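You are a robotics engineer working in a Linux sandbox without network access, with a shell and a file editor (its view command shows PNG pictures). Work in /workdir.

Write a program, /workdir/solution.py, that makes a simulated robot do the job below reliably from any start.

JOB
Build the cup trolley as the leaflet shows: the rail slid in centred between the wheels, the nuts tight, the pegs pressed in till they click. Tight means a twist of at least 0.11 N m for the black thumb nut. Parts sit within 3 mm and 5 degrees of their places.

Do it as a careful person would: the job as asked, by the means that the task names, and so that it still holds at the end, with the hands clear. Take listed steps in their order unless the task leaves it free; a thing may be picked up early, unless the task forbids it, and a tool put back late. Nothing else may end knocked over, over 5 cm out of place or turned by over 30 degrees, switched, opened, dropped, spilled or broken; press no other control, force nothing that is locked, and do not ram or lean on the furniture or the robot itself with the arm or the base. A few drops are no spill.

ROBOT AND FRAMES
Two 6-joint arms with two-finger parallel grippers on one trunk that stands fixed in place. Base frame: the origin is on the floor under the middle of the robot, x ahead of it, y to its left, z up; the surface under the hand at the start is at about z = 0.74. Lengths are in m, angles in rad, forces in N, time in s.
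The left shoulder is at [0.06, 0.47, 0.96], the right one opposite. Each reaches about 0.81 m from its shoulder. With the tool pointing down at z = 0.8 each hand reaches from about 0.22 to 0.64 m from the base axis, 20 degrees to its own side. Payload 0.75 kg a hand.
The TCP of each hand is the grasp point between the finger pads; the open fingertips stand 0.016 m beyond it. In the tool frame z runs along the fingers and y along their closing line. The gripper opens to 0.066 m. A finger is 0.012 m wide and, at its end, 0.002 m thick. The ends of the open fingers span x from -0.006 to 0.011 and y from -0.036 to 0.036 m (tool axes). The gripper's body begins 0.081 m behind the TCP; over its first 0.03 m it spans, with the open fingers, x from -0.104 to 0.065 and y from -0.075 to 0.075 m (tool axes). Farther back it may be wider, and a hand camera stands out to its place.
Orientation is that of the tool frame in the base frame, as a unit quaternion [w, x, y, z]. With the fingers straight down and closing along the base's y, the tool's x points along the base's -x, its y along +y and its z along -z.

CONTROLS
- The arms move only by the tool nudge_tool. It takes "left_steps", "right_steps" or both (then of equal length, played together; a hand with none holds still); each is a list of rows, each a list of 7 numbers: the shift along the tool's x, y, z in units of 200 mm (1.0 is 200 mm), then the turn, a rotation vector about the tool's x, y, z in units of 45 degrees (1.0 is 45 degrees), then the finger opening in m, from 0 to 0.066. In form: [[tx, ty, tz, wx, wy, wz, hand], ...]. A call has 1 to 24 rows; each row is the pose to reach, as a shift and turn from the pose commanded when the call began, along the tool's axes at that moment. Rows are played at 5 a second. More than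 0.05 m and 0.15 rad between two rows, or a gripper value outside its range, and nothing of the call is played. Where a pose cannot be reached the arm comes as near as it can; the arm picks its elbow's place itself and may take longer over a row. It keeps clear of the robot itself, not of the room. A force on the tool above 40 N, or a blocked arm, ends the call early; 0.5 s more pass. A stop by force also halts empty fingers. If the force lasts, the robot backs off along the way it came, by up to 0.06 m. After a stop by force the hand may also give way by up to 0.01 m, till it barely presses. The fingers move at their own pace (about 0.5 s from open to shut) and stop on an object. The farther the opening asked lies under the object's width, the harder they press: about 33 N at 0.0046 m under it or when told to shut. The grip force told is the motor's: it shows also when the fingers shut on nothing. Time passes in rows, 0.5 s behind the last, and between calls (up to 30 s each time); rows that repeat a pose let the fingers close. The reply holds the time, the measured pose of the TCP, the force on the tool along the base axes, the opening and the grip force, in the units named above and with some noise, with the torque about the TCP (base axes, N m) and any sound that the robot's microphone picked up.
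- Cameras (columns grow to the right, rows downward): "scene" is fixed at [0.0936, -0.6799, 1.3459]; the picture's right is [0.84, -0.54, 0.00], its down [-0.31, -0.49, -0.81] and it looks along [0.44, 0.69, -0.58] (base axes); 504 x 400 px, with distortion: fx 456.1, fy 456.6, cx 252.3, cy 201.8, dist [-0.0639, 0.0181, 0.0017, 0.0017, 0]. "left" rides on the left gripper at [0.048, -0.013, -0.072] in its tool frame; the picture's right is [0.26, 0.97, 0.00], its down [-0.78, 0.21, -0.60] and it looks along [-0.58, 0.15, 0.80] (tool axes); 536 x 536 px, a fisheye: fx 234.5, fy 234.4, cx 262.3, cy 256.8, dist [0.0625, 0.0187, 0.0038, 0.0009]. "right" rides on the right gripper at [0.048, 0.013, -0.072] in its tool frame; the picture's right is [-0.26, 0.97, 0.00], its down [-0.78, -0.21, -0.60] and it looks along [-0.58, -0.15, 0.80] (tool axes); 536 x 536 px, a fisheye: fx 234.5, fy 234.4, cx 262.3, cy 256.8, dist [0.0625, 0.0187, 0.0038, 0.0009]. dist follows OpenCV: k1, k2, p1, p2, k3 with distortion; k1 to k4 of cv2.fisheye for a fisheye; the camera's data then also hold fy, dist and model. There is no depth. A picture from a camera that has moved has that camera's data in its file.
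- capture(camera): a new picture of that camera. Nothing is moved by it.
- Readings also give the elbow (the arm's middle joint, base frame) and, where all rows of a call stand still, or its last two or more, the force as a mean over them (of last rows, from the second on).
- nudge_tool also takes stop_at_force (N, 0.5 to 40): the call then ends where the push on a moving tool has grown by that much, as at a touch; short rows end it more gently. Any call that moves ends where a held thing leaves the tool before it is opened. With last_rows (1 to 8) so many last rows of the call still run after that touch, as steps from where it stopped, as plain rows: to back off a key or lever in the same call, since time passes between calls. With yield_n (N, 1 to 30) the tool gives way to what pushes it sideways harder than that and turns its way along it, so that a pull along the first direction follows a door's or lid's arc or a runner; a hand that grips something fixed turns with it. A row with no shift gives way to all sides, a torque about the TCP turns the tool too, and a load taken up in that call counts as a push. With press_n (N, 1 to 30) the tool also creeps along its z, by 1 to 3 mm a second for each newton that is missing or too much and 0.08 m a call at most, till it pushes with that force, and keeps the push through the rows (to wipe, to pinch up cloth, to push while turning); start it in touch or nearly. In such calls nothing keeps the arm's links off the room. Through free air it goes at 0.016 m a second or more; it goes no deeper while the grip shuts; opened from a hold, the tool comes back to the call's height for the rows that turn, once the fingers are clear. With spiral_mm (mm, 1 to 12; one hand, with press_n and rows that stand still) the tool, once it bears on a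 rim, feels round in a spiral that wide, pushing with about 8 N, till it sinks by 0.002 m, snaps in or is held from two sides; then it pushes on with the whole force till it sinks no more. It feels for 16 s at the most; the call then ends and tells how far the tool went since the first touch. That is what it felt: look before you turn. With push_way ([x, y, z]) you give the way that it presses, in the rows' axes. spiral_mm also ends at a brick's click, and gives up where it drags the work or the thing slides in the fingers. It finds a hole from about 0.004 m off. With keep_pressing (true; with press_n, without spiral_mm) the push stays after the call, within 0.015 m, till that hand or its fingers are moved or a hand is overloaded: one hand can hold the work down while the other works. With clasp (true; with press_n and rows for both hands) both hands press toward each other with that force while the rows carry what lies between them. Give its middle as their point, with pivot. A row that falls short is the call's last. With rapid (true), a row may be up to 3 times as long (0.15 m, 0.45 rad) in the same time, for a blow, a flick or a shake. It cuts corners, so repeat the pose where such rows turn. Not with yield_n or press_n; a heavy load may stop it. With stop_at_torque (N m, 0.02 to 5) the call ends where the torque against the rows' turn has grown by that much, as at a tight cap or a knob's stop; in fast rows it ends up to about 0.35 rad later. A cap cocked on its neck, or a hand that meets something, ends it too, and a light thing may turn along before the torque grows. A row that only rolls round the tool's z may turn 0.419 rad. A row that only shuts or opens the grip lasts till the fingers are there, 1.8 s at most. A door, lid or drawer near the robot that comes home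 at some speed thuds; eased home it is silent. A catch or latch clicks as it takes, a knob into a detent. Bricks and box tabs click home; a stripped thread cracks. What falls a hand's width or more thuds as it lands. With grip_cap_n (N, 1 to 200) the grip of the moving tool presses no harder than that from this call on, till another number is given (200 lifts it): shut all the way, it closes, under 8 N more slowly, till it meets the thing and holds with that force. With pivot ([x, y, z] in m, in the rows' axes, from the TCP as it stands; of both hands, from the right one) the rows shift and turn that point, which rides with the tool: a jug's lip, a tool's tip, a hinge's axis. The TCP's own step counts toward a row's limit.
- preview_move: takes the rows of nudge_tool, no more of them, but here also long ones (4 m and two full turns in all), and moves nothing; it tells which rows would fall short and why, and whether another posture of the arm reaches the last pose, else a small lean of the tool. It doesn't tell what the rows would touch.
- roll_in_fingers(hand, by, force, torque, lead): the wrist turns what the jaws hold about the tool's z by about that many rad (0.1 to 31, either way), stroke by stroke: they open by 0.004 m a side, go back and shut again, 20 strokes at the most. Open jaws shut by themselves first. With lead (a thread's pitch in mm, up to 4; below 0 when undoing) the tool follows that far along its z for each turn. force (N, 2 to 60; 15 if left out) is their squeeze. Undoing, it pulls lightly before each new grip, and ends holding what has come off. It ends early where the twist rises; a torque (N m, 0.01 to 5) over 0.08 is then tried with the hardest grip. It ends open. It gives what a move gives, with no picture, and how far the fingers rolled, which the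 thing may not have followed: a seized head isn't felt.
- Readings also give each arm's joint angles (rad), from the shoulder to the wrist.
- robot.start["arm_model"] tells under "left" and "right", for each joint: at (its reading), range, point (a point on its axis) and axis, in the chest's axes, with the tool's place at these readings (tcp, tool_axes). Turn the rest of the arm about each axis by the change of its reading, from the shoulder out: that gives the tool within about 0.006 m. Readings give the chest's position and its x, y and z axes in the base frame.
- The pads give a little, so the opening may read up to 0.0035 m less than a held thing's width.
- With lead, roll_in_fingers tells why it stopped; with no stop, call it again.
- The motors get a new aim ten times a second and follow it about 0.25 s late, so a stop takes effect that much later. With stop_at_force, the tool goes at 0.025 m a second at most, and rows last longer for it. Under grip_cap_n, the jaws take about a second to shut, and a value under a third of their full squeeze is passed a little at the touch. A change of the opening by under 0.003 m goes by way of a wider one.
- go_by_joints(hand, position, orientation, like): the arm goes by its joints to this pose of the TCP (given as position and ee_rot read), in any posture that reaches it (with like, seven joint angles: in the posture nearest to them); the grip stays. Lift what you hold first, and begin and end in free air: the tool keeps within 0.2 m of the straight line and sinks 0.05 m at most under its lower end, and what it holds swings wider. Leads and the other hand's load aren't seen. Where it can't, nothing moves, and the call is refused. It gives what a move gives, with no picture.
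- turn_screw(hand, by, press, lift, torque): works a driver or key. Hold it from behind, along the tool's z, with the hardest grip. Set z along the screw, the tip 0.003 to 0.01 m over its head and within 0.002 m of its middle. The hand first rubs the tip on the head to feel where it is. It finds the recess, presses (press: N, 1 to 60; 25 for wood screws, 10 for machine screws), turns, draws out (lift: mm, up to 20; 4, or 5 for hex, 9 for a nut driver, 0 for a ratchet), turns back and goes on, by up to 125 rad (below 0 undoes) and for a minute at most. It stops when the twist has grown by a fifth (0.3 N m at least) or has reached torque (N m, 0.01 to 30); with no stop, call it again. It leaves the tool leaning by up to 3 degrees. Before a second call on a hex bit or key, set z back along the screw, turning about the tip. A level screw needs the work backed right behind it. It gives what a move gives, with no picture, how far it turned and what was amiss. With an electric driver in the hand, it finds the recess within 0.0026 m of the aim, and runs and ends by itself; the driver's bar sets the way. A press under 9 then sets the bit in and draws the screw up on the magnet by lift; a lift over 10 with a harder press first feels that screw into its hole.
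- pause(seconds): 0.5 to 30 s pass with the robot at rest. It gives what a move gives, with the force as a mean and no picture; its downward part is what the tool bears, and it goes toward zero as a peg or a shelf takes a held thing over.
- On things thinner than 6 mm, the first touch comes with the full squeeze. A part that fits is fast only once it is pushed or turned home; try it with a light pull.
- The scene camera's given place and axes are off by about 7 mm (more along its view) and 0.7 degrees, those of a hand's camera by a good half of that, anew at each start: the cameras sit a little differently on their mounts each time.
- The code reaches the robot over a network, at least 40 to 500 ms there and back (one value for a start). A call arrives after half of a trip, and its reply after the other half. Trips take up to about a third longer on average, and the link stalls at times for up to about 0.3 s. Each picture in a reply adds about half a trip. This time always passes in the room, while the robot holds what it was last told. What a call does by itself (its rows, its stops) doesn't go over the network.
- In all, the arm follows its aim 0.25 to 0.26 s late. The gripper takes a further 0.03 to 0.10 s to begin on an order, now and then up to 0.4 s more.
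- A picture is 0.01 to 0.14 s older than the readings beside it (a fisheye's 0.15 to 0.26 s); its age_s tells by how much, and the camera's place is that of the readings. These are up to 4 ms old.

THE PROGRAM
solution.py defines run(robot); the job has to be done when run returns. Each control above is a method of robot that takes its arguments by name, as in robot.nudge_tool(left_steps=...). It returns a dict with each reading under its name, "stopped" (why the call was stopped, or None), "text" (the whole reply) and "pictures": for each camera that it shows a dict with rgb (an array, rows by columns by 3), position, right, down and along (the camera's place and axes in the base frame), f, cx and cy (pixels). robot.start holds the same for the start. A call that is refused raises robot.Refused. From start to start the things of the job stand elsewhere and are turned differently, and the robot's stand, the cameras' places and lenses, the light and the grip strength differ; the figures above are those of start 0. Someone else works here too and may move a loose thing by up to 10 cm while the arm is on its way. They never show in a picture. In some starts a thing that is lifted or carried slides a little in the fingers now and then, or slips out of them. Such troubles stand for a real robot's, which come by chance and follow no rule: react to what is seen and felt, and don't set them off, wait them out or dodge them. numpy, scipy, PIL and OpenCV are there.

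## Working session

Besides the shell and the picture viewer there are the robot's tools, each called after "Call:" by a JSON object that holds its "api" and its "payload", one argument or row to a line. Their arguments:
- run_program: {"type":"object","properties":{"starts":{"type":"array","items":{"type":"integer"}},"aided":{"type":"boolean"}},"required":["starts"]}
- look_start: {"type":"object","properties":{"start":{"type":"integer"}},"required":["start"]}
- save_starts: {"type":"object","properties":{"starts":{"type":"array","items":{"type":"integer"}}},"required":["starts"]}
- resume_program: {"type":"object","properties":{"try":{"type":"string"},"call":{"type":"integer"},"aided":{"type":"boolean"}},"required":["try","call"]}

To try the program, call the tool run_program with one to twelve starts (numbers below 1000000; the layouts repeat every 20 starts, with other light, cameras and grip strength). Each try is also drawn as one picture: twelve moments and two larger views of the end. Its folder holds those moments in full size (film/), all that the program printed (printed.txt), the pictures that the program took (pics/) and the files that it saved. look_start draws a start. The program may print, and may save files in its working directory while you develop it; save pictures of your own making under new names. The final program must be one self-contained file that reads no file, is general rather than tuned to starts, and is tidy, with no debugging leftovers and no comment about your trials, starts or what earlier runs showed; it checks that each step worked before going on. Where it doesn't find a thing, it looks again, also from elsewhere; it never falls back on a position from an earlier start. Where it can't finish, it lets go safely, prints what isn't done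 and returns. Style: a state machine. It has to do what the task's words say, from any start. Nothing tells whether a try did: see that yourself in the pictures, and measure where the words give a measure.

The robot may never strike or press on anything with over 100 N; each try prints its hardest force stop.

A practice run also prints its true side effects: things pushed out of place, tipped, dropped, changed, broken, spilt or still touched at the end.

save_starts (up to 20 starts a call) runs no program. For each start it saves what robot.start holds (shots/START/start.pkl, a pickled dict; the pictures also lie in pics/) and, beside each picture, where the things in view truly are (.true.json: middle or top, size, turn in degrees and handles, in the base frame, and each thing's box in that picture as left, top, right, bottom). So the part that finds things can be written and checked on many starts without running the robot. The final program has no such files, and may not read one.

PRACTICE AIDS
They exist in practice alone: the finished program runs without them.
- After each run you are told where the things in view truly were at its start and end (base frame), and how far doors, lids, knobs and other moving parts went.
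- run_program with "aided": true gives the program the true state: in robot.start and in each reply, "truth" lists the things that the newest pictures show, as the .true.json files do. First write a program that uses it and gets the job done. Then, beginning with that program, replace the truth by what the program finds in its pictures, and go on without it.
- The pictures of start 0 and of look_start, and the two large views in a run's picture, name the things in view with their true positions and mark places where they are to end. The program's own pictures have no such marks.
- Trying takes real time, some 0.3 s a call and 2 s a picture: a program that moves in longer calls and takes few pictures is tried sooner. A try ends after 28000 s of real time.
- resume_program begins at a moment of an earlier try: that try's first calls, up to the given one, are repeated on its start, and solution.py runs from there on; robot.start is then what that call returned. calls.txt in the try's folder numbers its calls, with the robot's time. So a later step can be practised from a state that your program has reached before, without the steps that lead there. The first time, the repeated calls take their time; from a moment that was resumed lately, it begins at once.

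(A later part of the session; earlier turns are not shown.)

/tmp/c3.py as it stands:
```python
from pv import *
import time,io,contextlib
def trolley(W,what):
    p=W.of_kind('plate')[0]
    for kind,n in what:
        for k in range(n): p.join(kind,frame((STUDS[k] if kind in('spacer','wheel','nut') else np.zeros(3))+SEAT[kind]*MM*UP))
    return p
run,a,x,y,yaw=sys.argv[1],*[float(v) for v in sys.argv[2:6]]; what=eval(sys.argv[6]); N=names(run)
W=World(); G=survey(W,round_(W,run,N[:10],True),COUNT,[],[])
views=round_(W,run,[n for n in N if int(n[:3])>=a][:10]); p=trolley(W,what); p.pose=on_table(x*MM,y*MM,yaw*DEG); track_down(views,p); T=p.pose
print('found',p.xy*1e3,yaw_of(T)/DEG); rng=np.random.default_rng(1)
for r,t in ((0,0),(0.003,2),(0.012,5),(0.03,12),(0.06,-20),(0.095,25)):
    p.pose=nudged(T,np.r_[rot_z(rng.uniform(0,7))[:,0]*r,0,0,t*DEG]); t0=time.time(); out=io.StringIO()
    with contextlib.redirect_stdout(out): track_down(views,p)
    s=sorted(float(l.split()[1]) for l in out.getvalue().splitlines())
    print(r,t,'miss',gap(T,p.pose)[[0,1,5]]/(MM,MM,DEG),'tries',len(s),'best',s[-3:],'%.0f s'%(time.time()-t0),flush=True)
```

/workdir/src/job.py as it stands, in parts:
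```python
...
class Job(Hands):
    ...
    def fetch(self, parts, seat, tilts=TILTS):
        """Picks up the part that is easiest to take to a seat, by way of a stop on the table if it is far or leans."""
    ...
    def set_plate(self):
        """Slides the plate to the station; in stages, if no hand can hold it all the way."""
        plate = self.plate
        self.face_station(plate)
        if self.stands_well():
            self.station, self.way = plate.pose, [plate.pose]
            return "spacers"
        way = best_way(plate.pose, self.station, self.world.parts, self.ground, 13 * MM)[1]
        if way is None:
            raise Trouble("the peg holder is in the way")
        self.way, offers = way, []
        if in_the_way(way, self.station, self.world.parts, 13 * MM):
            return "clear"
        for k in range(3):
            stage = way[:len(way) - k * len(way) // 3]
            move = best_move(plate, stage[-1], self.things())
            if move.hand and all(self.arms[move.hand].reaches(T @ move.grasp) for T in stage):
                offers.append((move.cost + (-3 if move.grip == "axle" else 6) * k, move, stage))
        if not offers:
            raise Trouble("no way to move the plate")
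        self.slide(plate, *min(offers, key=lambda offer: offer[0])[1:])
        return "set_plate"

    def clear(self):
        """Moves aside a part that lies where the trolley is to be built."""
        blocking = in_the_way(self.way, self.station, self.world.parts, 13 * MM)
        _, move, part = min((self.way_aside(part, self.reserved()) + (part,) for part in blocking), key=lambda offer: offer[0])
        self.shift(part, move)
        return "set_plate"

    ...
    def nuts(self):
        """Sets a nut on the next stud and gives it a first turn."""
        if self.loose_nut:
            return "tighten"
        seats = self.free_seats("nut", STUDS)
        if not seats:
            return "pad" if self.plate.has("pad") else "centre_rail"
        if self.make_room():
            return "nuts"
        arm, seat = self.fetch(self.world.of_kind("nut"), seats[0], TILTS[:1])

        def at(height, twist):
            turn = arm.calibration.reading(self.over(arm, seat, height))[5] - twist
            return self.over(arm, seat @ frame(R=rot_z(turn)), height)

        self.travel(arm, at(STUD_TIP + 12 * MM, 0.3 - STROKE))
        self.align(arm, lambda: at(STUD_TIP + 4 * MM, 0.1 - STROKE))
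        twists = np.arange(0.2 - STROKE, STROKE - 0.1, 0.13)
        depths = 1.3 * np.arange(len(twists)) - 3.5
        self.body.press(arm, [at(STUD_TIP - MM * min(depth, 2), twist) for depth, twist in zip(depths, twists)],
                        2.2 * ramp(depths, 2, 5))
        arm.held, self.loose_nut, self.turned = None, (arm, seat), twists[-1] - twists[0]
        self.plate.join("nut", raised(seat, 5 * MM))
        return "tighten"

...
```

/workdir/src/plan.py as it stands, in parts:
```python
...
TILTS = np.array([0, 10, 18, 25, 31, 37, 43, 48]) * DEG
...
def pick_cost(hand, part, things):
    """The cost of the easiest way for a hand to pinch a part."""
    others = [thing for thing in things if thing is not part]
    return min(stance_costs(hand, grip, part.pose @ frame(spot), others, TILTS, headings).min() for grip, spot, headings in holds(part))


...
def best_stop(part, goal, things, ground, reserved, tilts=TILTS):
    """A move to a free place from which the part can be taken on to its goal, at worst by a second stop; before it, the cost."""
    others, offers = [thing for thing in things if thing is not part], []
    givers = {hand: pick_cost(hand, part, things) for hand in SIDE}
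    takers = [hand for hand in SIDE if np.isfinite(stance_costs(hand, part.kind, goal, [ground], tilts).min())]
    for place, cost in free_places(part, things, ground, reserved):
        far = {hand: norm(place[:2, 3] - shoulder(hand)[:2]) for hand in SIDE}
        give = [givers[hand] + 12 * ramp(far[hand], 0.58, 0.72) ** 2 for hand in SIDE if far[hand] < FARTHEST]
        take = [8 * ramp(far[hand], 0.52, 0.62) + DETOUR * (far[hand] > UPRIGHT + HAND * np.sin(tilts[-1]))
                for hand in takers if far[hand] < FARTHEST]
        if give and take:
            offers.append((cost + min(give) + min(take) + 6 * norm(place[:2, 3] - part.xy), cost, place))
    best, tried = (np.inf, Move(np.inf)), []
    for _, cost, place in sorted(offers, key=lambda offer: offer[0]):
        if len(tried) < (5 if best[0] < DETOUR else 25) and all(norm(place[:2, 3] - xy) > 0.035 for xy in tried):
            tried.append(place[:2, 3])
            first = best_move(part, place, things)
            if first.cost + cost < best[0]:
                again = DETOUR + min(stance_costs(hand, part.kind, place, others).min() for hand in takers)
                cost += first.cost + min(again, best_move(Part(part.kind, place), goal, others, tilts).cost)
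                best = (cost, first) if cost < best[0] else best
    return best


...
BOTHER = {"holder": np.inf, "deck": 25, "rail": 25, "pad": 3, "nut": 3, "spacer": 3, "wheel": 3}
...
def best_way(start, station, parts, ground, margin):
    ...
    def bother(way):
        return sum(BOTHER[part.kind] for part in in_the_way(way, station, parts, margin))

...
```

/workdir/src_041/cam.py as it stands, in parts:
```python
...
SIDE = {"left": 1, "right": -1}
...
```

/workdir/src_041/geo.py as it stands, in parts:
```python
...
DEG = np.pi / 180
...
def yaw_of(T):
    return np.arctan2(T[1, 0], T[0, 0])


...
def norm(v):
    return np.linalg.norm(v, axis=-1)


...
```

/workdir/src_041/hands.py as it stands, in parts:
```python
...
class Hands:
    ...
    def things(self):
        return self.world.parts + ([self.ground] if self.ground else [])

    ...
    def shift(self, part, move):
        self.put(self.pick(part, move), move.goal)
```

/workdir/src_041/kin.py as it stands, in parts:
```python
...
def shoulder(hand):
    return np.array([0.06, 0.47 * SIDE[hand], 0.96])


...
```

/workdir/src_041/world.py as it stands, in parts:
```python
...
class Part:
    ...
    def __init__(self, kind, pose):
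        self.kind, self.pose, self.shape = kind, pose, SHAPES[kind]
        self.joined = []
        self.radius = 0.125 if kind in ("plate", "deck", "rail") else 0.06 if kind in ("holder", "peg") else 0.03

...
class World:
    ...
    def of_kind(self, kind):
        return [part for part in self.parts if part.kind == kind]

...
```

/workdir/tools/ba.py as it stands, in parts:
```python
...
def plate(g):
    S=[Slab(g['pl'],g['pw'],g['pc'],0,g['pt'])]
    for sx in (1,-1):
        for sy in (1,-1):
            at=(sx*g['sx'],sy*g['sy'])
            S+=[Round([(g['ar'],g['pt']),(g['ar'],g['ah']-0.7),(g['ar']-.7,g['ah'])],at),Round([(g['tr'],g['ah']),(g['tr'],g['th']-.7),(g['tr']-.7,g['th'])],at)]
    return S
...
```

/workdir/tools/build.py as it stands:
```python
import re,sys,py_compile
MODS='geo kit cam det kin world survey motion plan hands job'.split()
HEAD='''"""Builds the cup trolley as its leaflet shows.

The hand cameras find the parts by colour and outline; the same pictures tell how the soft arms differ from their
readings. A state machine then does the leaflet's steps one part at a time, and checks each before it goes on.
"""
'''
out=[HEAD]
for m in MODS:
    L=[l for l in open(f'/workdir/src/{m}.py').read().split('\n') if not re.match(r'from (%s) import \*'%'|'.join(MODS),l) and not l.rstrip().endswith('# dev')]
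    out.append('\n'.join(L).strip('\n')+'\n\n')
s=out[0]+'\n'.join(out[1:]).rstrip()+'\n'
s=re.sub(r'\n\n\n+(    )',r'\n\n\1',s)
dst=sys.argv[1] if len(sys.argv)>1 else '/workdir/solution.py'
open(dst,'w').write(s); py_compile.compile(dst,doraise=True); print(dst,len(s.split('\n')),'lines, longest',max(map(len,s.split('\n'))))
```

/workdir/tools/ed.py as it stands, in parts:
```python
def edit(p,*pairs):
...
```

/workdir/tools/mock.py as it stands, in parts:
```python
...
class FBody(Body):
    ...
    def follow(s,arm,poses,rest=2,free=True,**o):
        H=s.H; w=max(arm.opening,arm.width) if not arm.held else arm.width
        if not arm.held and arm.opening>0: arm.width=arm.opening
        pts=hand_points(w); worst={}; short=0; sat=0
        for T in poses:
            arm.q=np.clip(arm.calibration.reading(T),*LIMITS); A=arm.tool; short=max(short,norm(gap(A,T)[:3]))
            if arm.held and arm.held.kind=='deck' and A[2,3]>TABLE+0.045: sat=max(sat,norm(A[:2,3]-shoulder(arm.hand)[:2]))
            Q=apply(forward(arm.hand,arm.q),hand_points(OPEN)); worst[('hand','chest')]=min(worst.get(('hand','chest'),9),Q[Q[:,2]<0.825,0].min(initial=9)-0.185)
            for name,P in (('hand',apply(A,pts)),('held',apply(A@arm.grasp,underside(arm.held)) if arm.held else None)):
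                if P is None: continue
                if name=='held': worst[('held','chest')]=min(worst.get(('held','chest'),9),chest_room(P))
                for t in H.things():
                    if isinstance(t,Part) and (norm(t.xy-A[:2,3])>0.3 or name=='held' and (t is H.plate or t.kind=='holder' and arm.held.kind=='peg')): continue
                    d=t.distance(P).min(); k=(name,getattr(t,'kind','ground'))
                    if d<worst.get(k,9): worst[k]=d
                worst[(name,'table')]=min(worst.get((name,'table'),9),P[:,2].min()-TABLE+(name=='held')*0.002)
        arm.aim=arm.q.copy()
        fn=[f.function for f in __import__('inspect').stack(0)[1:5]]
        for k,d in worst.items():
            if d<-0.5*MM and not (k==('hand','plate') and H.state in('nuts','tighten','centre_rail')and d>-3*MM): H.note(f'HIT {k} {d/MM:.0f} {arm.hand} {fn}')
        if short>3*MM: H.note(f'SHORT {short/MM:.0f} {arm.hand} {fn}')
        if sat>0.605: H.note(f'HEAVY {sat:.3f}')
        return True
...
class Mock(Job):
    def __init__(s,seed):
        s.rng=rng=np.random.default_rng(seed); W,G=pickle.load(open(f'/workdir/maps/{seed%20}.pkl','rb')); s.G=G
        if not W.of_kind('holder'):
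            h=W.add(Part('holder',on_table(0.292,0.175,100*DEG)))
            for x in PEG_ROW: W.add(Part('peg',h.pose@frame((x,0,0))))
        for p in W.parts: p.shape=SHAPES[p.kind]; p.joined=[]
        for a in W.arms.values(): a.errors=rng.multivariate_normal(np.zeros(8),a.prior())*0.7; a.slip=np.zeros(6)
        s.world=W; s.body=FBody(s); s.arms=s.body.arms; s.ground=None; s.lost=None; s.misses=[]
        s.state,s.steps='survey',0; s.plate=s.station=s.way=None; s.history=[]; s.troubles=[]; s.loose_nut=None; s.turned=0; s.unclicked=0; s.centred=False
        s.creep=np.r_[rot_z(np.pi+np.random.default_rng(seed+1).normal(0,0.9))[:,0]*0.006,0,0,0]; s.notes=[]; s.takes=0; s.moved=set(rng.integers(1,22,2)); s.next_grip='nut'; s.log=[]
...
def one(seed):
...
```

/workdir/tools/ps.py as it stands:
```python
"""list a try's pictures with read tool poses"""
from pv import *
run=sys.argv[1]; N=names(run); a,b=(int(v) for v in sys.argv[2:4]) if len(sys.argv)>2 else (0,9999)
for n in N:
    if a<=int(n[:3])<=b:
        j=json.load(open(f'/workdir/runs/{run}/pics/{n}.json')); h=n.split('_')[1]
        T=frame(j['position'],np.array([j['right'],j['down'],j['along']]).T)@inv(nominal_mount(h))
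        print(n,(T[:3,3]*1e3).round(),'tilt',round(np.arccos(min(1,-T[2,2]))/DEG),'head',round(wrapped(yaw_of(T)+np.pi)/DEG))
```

```bash
cd /workdir; export PYTHONPATH=$PYTHONPATH:/workdir/tools OMP_NUM_THREADS=1 OPENBLAS_NUM_THREADS=1; (python3 tools/mock.py 1020 1029 > /tmp/mk1.txt 2>&1 &); python3 tools/ps.py 042_start188 95 200 | grep -B3 -A1 'right \[ *2[6-9].\. *-33' | head; python3 tools/ps.py 042_start199 95 300 | grep -B6 -A1 'right \[ *2[6-9].\. *-3[23]' | head -20; python3 /tmp/c3.py 042_start187 840 329 33 92 "[('spacer',4),('wheel',4),('rail',1),('deck',1),('nut',4)]"
```

```text
162_right [349. -24. 824.] tilt 1 head 49
170_right [352. -22. 813.] tilt 1 head 49
172_right [ 581. -162.  801.] tilt 10 head 17
179_right [381.  14. 827.] tilt 9 head 49
186_right [382.  15. 817.] tilt 10 head 48
189_right [ 408. -228.  800.] tilt 1 head 33
193_right [ 277. -328.  970.] tilt 1 head 76
195_right [ 368. -330.  970.] tilt 1 head 3
   peg 0.99
   peg 0.99
   peg 0.93
   trolley 0.83 [-2.2  0.8  0.2]
found [326.8  33.8] 92.18406276216989
0 0 miss [-0.  0.  0.] tries 1 best [0.83] 1 s
0.003 2 miss [0.3 0.2 0.2] tries 1 best [0.82] 1 s
0.012 5 miss [-0.   0.1  0. ] tries 2 best [0.3, 0.83] 1 s
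0.03 12 miss [-0.  0.  0.] tries 5 best [0.2, 0.24, 0.83] 3 s
0.06 -20 miss [-0.  0.  0.] tries 20 best [0.39, 0.43, 0.83] 12 s
0.095 25 miss [0.3 0.5 0.1] tries 54 best [0.31, 0.59, 0.83] 32 s
```

```bash
cd /workdir; export PYTHONPATH=$PYTHONPATH:/workdir/tools OMP_NUM_THREADS=1 OPENBLAS_NUM_THREADS=1; python3 /tmp/c3.py 042_start199 193 330 35 125 "[('spacer',4),('wheel',2)]"; timeout 400 python3 tools/mock.py 1029 1035; cat /tmp/mk1.txt
```

```text
   peg 0.98
   peg 0.91
   peg 0.87
   trolley 0.25 [0.  0.3 0.1]
   trolley 0.65 [-6.  -4.  15.9]
   trolley 0.27 [ 11.8  16.8 -12.3]
   trolley 0.30 [14.7 11.7 -8.3]
   trolley 0.38 [-12.1   0.8  16.3]
   trolley 0.34 [  0.4 -11.4  14.3]
   trolley 0.29 [15.3 14.3 -6.2]
   trolley 0.25 [-12.   12.8  19.9]
   trolley 0.25 [ 11.9 -18.6  16. ]
   trolley 0.34 [-25.9 -18.3 -11. ]
   trolley 0.21 [ 12.2  35.8 -11.5]
   trolley 0.19 [ 37.2   4.3 -25.5]
   trolley 0.26 [-35.7  -6.9 -15.6]
   trolley 0.19 [-12.3 -36.6  30.3]
   trolley 0.28 [29.2 37.4 13.5]
   trolley 0.16 [35.8 26.   4.3]
   trolley 0.13 [-20.5  35.9  21.5]
   trolley 0.13 [ 38.4 -11.6 -26.4]
   trolley 0.14 [-44.1  12.1 -27.9]
   trolley 0.12 [ 12.  -60.   29.3]
   trolley 0.26 [-36.1 -12.1 -13.4]
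   trolley 0.23 [-35.9 -44.1   9.8]
   trolley 0.16 [58.3 49.5 -6.8]
   trolley 0.10 [-36.6  36.3  23.1]
   trolley 0.13 [ 58.8 -60.9   7.2]
   trolley 0.27 [-38.4 -42.   13.7]
   trolley 0.13 [ -3.9  79.6 -23.8]
   trolley 0.07 [ 59.9  11.2 -30.3]
   trolley 0.19 [-70.5 -12.4 -24. ]
   trolley 0.17 [-10.3 -84.   30.3]
   trolley 0.12 [ 33.5  64.1 -29.8]
   trolley 0.15 [ 63.2  35.5 -15.5]
   trolley 0.12 [-12.6  84.3 -21. ]
   trolley 0.09 [ 59.4 -12.2 -30.1]
   trolley 0.14 [-70.9  11.3 -16.6]
   trolley 0.15 [ 13.  -85.   28.4]
   trolley 0.24 [-74.2 -36.3 -12.2]
   trolley 0.23 [-22.6 -83.4 -10.8]
   trolley 0.16 [55.  59.7 -9.4]
   trolley 0.17 [60.2 50.3 -8.7]
   trolley 0.21 [-52.6  71.  -22.2]
   trolley 0.15 [ 84.  -60.2  22.4]
   trolley 0.22 [-84.4  58.9  16.5]
   trolley 0.15 [ 58.4 -80.1  -2.9]
   trolley 0.24 [-70.9 -39.4 -14.5]
   trolley 0.24 [-50.1 -79.6  16.2]
   trolley 0.31 [-11.4 106.4 -30.1]
   trolley 0.08 [106.2  -9.3  29. ]
   trolley 0.16 [-100.5  -10.8  -26.2]
   trolley 0.19 [   9.  -107.   -13.8]
   trolley 0.13 [18.9 91.5  7.9]
   trolley 0.13 [ 83.3  36.8 -26.2]
   trolley 0.32 [-14.5 107.5 -27.2]
   trolley 0.11 [ 94.8 -36.   29.9]
   trolley 0.15 [-83.9  12.1 -30.5]
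   trolley 0.15 [  24.4 -105.1   -1. ]
   trolley 0.22 [-85.4 -36.3 -29.3]
   trolley 0.25 [ -13.2 -108.1   19.1]
   trolley 0.15 [ 84.1  63.4 -30.2]
   trolley 0.34 [-85.3  82.   -0.2]
   trolley 0.20 [ 77.1 -72.4  15.5]
   trolley 0.21 [-76.6 -58.7  16.5]
   trolley 0.12 [ 37.2 103.  -20.8]
   trolley 0.15 [ 88.8  59.9 -29.8]
   trolley 0.22 [-37.1 109.1  -3.9]
   trolley 0.15 [ 84.  -60.2  22.4]
   trolley 0.41 [-94.6  60.6  21.7]
   trolley 0.15 [ 58.1 -95.  -11.7]
   trolley 0.21 [-86.1 -52.1  17.3]
   trolley 0.19 [ -35.4 -107.5  -13.4]
found [324.  31.] 140.94332951688585
0 0 miss [-0.  -0.1  0.1] tries 2 best [0.64, 0.65] 1 s
0.003 2 miss [ 0.1  0.1 -0.2] tries 2 best [0.51, 0.65] 1 s
0.012 5 miss [-0.2 -0.1  0.3] tries 70 best [0.52, 0.64, 0.64] 29 s
0.03 12 miss [ 0.  -0.1  0. ] tries 70 best [0.34, 0.64, 0.65] 29 s
0.06 -20 miss [-0.1 -0.5  0.5] tries 20 best [0.43, 0.56, 0.67] 8 s
0.095 25 miss [-0.1 -0.4  0.5] tries 54 best [0.44, 0.45, 0.65] 22 s
1029 OK takes 24 steps 45 cpu 44
     spacers: HIT ('hand', 'chest') -10 right ['take_hold', 'take_hold', 'pick', 'fetch']
1030 OK takes 25 steps 45 cpu 51
1031 OK takes 22 steps 41 cpu 31
1032 OK takes 23 steps 42 cpu 45
1033 FAIL takes 10 steps 26 cpu 99
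     clear: no way to move the deck
     clear: no way to move the deck
     clear: no way to move the deck
     clear: no way to move the deck
     clear: no way to move the deck
     clear: no way to move the deck
     clear: no way to move the deck
     not done: 4 x spacer, 4 x wheel, 1 x rail, 1 x deck, 4 x nut, 1 x pad, 3 x peg, the last check of the rail
1034 FAIL takes 17 steps 43 cpu 36
     nuts: no way to bring the nut
     nuts: no way to bring the nut
     nuts: no way to bring the nut
     nuts: no way to bring the nut
     nuts: no way to bring the nut
     nuts: no way to bring the nut
     nuts: no way to bring the nut
     nuts: no way to bring the nut
     not done: 1 x nut, 1 x pad, 3 x peg, the last check of the rail
1020 OK takes 24 steps 44 cpu 30
1021 OK takes 26 steps 43 cpu 45
1022 OK takes 25 steps 42 cpu 45
1023 OK takes 24 steps 45 cpu 71
1024 OK takes 24 steps 41 cpu 38
     deck: HEAVY 0.612
1025 OK takes 25 steps 43 cpu 68
     spacers: HIT ('hand', 'chest') -21 left ['take_hold', 'take_hold', 'pick', 'fetch']
     deck: made room take nut [299.3  23.6] l nut c0 t0
     nuts: HIT ('hand', 'chest') -15 left ['go', 'put', 'shift', 'fetch']
1026 OK takes 28 steps 49 cpu 85
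     deck: HEAVY 0.626
1027 OK takes 25 steps 45 cpu 50
1028 OK takes 25 steps 43 cpu 42
     deck: HEAVY 0.619
```

```bash
cd /workdir; export PYTHONPATH=$PYTHONPATH:/workdir/tools OMP_NUM_THREADS=1 OPENBLAS_NUM_THREADS=1; for s in 1033 1034; do uniq mock/$s.txt; echo; done; grep -B2 -A3 moved mock/1025.txt mock/1029.txt; cat > /tmp/m2.py <<'E'
from mock import *
J.PATIENCE=2; s=int(sys.argv[1])
H=one(s)
pickle.dump((H.world,H.ground,H.station,H.way),open(f'/tmp/{s}.pkl','wb'))
print([(p.kind,(p.xy*1e3).round().tolist(),round(yaw_of(p.pose)/DEG)) for p in H.world.parts],H.station[:2,3]*1e3,yaw_of(H.station)/DEG)
w=H.world.of_kind(sys.argv[2])[0]
for h in SIDE:
    print(h,pick_cost(h,w,H.things()),pick_cost(h,w,[H.ground]),[ (t.kind,round(float(pick_cost(h,w,[t,H.ground])),1)) for t in H.world.parts if norm(t.xy-w.xy)<0.2])
E
(python3 /tmp/m2.py 1033 deck > /tmp/o1.txt &) ; python3 /tmp/m2.py 1034 nut; sleep 30; cat /tmp/o1.txt
```

```text
take nut [356.6 114. ] l nut c0 t0
take nut [439.7  56.9] l nut c0 t0
moved plate [470.1 -50.2]
set_plate: MOVED
clear: no way to move the deck
not done: 4 x spacer, 4 x wheel, 1 x rail, 1 x deck, 4 x nut, 1 x pad, 3 x peg, the last check of the rail

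take nut [366.2 -15.8] r nut c0 t0
take pad [418.6  79.6] l pad c0 t0
take plate [478.  -96.5] r plate c0 t0
slid [404.4 -10.4] 114 st [400. -10.] 110
take spacer [ 599.7 -311.3] r spacer c3 t10
take spacer [492.2  30.5] l spacer c5 t18
moved spacer [565.8 -34.5]
spacers: MOVED
take spacer [565.8 -34.5] r spacer c8 t25
take spacer [599.2  50.5] l spacer c10 t31
take wheel [ 505.3 -245.7] r wheel c1 t10
take wheel [ 615.8 -161.8] r wheel c3 t18
take wheel [ 695.3 -288. ] r wheel c4 t25
take wheel [667.8 -81.5] r wheel c17 t48
take rail [ 359.9 -230. ] r rail c1 t0
take deck [618.2 197.3] l deck c3 t18
take nut [425.  164.9] l nut c2 t0
take nut [455.9 236.4] l nut c2 t0
take nut [ 420. -320.] r nut c2 t0
nuts: no way to bring the nut
not done: 1 x nut, 1 x pad, 3 x peg, the last check of the rail

mock/1025.txt-take nut [437.1 109.2] l nut c0 t0
mock/1025.txt:moved spacer [439.4  80.7]
mock/1025.txt-clear: MOVED
mock/1025.txt-take spacer [439.4  80.7] l spacer c0 t0
mock/1025.txt-take spacer [344.1 -66.9] r spacer c0 t0
--
mock/1029.txt-take spacer [ 410.5 -371.6] r spacer c3 t10
mock/1029.txt-take wheel [ 457.7 -218. ] r wheel c1 t10
mock/1029.txt:moved wheel [ 524.7 -152.2]
mock/1029.txt-wheels: MOVED
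mock/1029.txt-take wheel [ 524.7 -152.2] r wheel c3 t18
mock/1029.txt-take wheel [ 456.2 -152.2] r wheel c0 t0
--
mock/1029.txt-take nut [420. 160.] l nut c2 t0
mock/1029.txt-take nut [420. 220.] l nut c2 t0
mock/1029.txt:moved nut [471.8 229.1]
mock/1029.txt-nuts: MOVED
mock/1029.txt-take nut [471.8 229.1] l nut c2 t0
mock/1029.txt-take nut [260.  219.9] l nut c2 t0
1034 FAIL takes 17 steps 33 cpu 31
     nuts: no way to bring the nut
     nuts: no way to bring the nut
     nuts: no way to bring the nut
     not done: 1 x nut, 1 x pad, 3 x peg, the last check of the rail
[('nut', [557.0, 31.0], 5), ('holder', [380.0, 245.0], 94), ('peg', [382.0, 213.0], 94), ('peg', [380.0, 245.0], 94), ('peg', [378.0, 277.0], 94), ('pad', [480.0, 120.0], 21), ('plate', [395.0, 8.0], 118)] [405.4 -11.4] 112.56428224580455
left 2.51778036843978 2.51778036843978 [('nut', 2.5), ('pad', 2.5), ('plate', 2.5)]
right inf 5.294069451211393 [('nut', 5.3), ('pad', 5.3), ('plate', inf)]
1033 FAIL takes 5 steps 11 cpu 40
     clear: no way to move the deck
     clear: no way to move the deck
     not done: 4 x spacer, 4 x wheel, 1 x rail, 1 x deck, 4 x nut, 1 x pad, 3 x peg, the last check of the rail
[('nut', [376.0, -122.0], 4), ('nut', [544.0, -7.0], 1), ('spacer', [413.0, -315.0], 3), ('spacer', [407.0, -239.0], 20), ('spacer', [280.0, -191.0], 15), ('wheel', [596.0, -186.0], -6), ('wheel', [506.0, -322.0], -5), ('wheel', [529.0, -263.0], -7), ('plate', [470.0, -50.0], 89), ('holder', [364.0, -25.0], 117), ('wheel', [483.0, -406.0], -22), ('deck', [566.0, 158.0], 14), ('spacer', [343.0, -452.0], 5), ('rail', [353.0, -301.0], 92), ('pad', [334.0, 242.0], -24), ('peg', [364.0, -25.0], 117), ('peg', [349.0, 4.0], 117), ('peg', [378.0, -54.0], 117), ('nut', [300.0, 60.0], -21), ('nut', [300.0, -40.0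], -20)] [420. 110.] 100.0
left 0.3509581235345699 0.3509581235345699 [('nut', 0.4), ('deck', 0.4)]
right inf inf [('nut', inf), ('deck', inf)]
```

```bash
cd /workdir; export PYTHONPATH=$PYTHONPATH:/workdir/tools OMP_NUM_THREADS=1 OPENBLAS_NUM_THREADS=1; cat > /tmp/e3.py <<'E'
from ed import edit
edit('src/world.py',('''        self.joined = []
        self.radius''','''        self.joined, self.stuck = [], False
        self.radius'''))
edit('src/plan.py',('''sum(BOTHER[part.kind] for part in in_the_way''','''sum(np.inf if part.stuck else BOTHER[part.kind] for part in in_the_way'''))
edit('src/job.py',
('''"the peg holder is in the way"''','''"the plate's way is blocked"'''),
('''        """Moves aside a part that lies where the trolley is to be built."""''','''        """Moves aside a part that lies where the trolley is to be built; if it can't be, another place will be chosen."""'''),
('''key=lambda offer: offer[0])
        self.shift(part, move)
        return "set_plate"''','''key=lambda offer: offer[0])
        part.stuck = move.hand is None
        self.shift(part, move)
        return "set_plate"'''),
('''        """Sets a nut on the next stud and gives it a first turn."""''','''        """Sets a nut on the stud that is nearest to creeping out of reach, and gives it a first turn."""'''),
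('''        arm, seat = self.fetch(self.world.of_kind("nut"), seats[0], TILTS[:1])
''','''        seat = max(seats, key=lambda seat: min(norm((self.plate.pose @ seat)[:3, 3] - shoulder(hand)) for hand in SIDE))
        arm, seat = self.fetch(self.world.of_kind("nut"), seat, TILTS[:1])
'''))
edit('tools/mock.py',("p.joined=[]","p.joined=[]; p.stuck=False"),
("Q[Q[:,2]<0.825,0].min(initial=9)-0.185","np.maximum(Q[:,2]-0.825,Q[:,0]-0.185).min()"))
E
python3 /tmp/e3.py; (for s in 1033 1025 1029 1035; do python3 tools/mock.py $s $((s+1)); done > /tmp/mk1.txt 2>&1 &); for s in 1034 1036 1037 1038 1039 1014; do python3 tools/mock.py $s $((s+1)); done; sleep 20; cat /tmp/mk1.txt
```

```text
1034 OK takes 25 steps 44 cpu 39
1036 OK takes 20 steps 36 cpu 26
1037 OK takes 25 steps 41 cpu 58
     deck: HEAVY 0.620
1038 OK takes 24 steps 42 cpu 45
     nuts: made room take nut [320.   91.4] l nut c2 t0
1039 OK takes 26 steps 48 cpu 102
1014 FAIL takes 12 steps 46 cpu 48
     wheels: no way to bring the wheel
     wheels: no way to bring the wheel
     wheels: no way to bring the wheel
     wheels: no way to bring the wheel
     wheels: no way to bring the wheel
     wheels: no way to bring the wheel
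     wheels: no way to bring the wheel
     not done: 1 x wheel, 1 x rail, 1 x deck, 4 x nut, 1 x pad, 3 x peg, the last check of the rail
1033 OK takes 28 steps 47 cpu 77
     clear: no way to move the deck
     deck: HIT ('hand', 'peg') -1 right ['go', 'draw_near', 'pick', 'fetch']
     deck: HIT ('held', 'holder') -13 right ['go', 'draw_near', 'pick', 'fetch']
     deck: HIT ('held', 'peg') -5 right ['go', 'draw_near', 'pick', 'fetch']
     deck: HIT ('held', 'holder') -5 right ['lift', 'pick', 'fetch', 'deck']
     deck: HIT ('held', 'peg') -3 right ['lift', 'pick', 'fetch', 'deck']
1025 OK takes 25 steps 43 cpu 71
     spacers: HIT ('hand', 'chest') -4 left ['take_hold', 'take_hold', 'pick', 'fetch']
     deck: made room take nut [299.3  23.6] l nut c0 t0
     nuts: HIT ('hand', 'chest') -3 left ['go', 'put', 'shift', 'fetch']
1029 OK takes 24 steps 45 cpu 43
1035 OK takes 28 steps 50 cpu 82
```

```bash
cd /workdir; cat mock/1033.txt; python3 tools/build.py && python3 -c "import solution" && diff good/solution_042.py solution.py
```

```text
take nut [356.6 114. ] l nut c0 t0
take nut [439.7  56.9] l nut c0 t0
moved plate [470.1 -50.2]
set_plate: MOVED
clear: no way to move the deck
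take spacer [ 407.3 -239. ] r spacer c0 t0
take plate [470.1 -50.2] r plate c0 t0
slid [ 452.5 -171.6] 85 st [ 450. -170.] 80
take spacer [ 320. -140.] r spacer c3 t0
take spacer [ 413.3 -314.6] r spacer c3 t0
take spacer [ 280.5 -190.7] r spacer c3 t0
moved spacer [ 426.7 -481. ]
spacers: MOVED
take spacer [ 426.7 -481. ] r spacer c3 t0
take wheel [ 482.7 -406.3] r wheel c0 t0
take wheel [ 529.2 -263.2] r wheel c0 t0
take wheel [ 506.  -322.4] r wheel c0 t0
take wheel [ 595.6 -185.6] r wheel c1 t10
take rail [ 352.9 -300.5] r rail c1 t0
take deck [565.8 158.5] l deck c1 t10
take deck [460.  60.] r deck c5 t25
take nut [300. -40.] r nut c2 t0
take nut [ 375.9 -122. ] r nut c2 t0
take nut [300.   60.1] r nut c3 t0
take nut [544.4  -7.3] l nut c6 t31
take nut [ 340. -120.] r nut c2 t0
take pad [334.2 242.3] l pad c0 t0
take pad [340.  120.1] r pad c6 t25
take peg [349.3   3.5] r peg c2 t0
take peg [363.7 -25. ] r peg c2 t0
take peg [378.1 -53.6] r peg c3 t0
/workdir/solution.py 2430 lines, longest 140
651c651
<         self.joined = []
---
>         self.joined, self.stuck = [], False
1021a1022,1037
> def track_down(views, trolley):
>     """Finds the trolley by its outline, in case it was pushed; nearer places are tried first."""
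>     start, fits = trolley.pose, []
>     views = sorted(views, key=lambda view: -len(Outline(view, trolley).P))[:3]
>     places = sorted(bench_grid((-0.096, -0.096), (0.1, 0.1), 0.024).reshape(-1, 2), key=norm)
>     for shift in [None] + [shift for shift in places if norm(shift) < 0.11]:
>         if shift is not None:
>             trolley.pose = nudged(start, np.r_[shift, 0, 0, 0, 0])
>             trolley.pose = Outline(views[0], trolley).search(12 * MM, 30 * DEG)[1]
>         support = fit_alone(views, trolley, [], trolley.pose, (3 * MM, 3 * MM, 1e-5, 1e-5, 1e-5, 3 * DEG), (5, 4, 3, 2))
>         fits.append((support + 0.1 * (shift is None), trolley.pose))
>         if support > 0.65:
>             break
>     trolley.pose = max(fits, key=lambda fit: fit[0])[1]
> 
> 
1025a1042,1043
>     for part in trolley:
>         track_down(views, part)
1338a1357,1361
> def chest_room(P):
>     """How far points stay before the robot's chest, unless they lie above it."""
>     return P[P[:, 2] < CHEST_TOP, 0].min(initial=np.inf) - CHEST
> 
> 
1344,1345c1367
<     P = apply(T, OPEN_HAND)
<     room = P[P[:, 2] < CHEST_TOP, 0].min(initial=np.inf) - CHEST
---
>     room = chest_room(apply(T, OPEN_HAND))
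1521c1543
<         return sum(BOTHER[part.kind] for part in in_the_way(way, station, parts, margin))
---
>         return sum(np.inf if part.stuck else BOTHER[part.kind] for part in in_the_way(way, station, parts, margin))
2071c2093
<             raise Trouble("the peg holder is in the way")
---
>             raise Trouble("the plate's way is blocked")
2086c2108
<         """Moves aside a part that lies where the trolley is to be built."""
---
>         """Moves aside a part that lies where the trolley is to be built; if it can't be, another place will be chosen."""
2088a2111
>         part.stuck = move.hand is None
2203c2226,2227
<                 if len(outline.P) > 20 and np.isfinite(strain(arm.hand, aside)):
---
>                 room = chest_room(apply(arm.held.pose, underside(arm.held)))
>                 if len(outline.P) > 20 and room > 12 * MM and np.isfinite(strain(arm.hand, aside)):
2247c2271
<         """Sets a nut on the next stud and gives it a first turn."""
---
>         """Sets a nut on the stud that is nearest to creeping out of reach, and gives it a first turn."""
2255c2279,2280
<         arm, seat = self.fetch(self.world.of_kind("nut"), seats[0], TILTS[:1])
---
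>         seat = max(seats, key=lambda seat: min(norm((self.plate.pose @ seat)[:3, 3] - shoulder(hand)) for hand in SIDE))
>         arm, seat = self.fetch(self.world.of_kind("nut"), seat, TILTS[:1])
```

```bash
cd /workdir; cp solution.py good/cand_043.py; rm -rf src_043; cp -r src src_043; pgrep -fa mock
```

```text
(no output)
```

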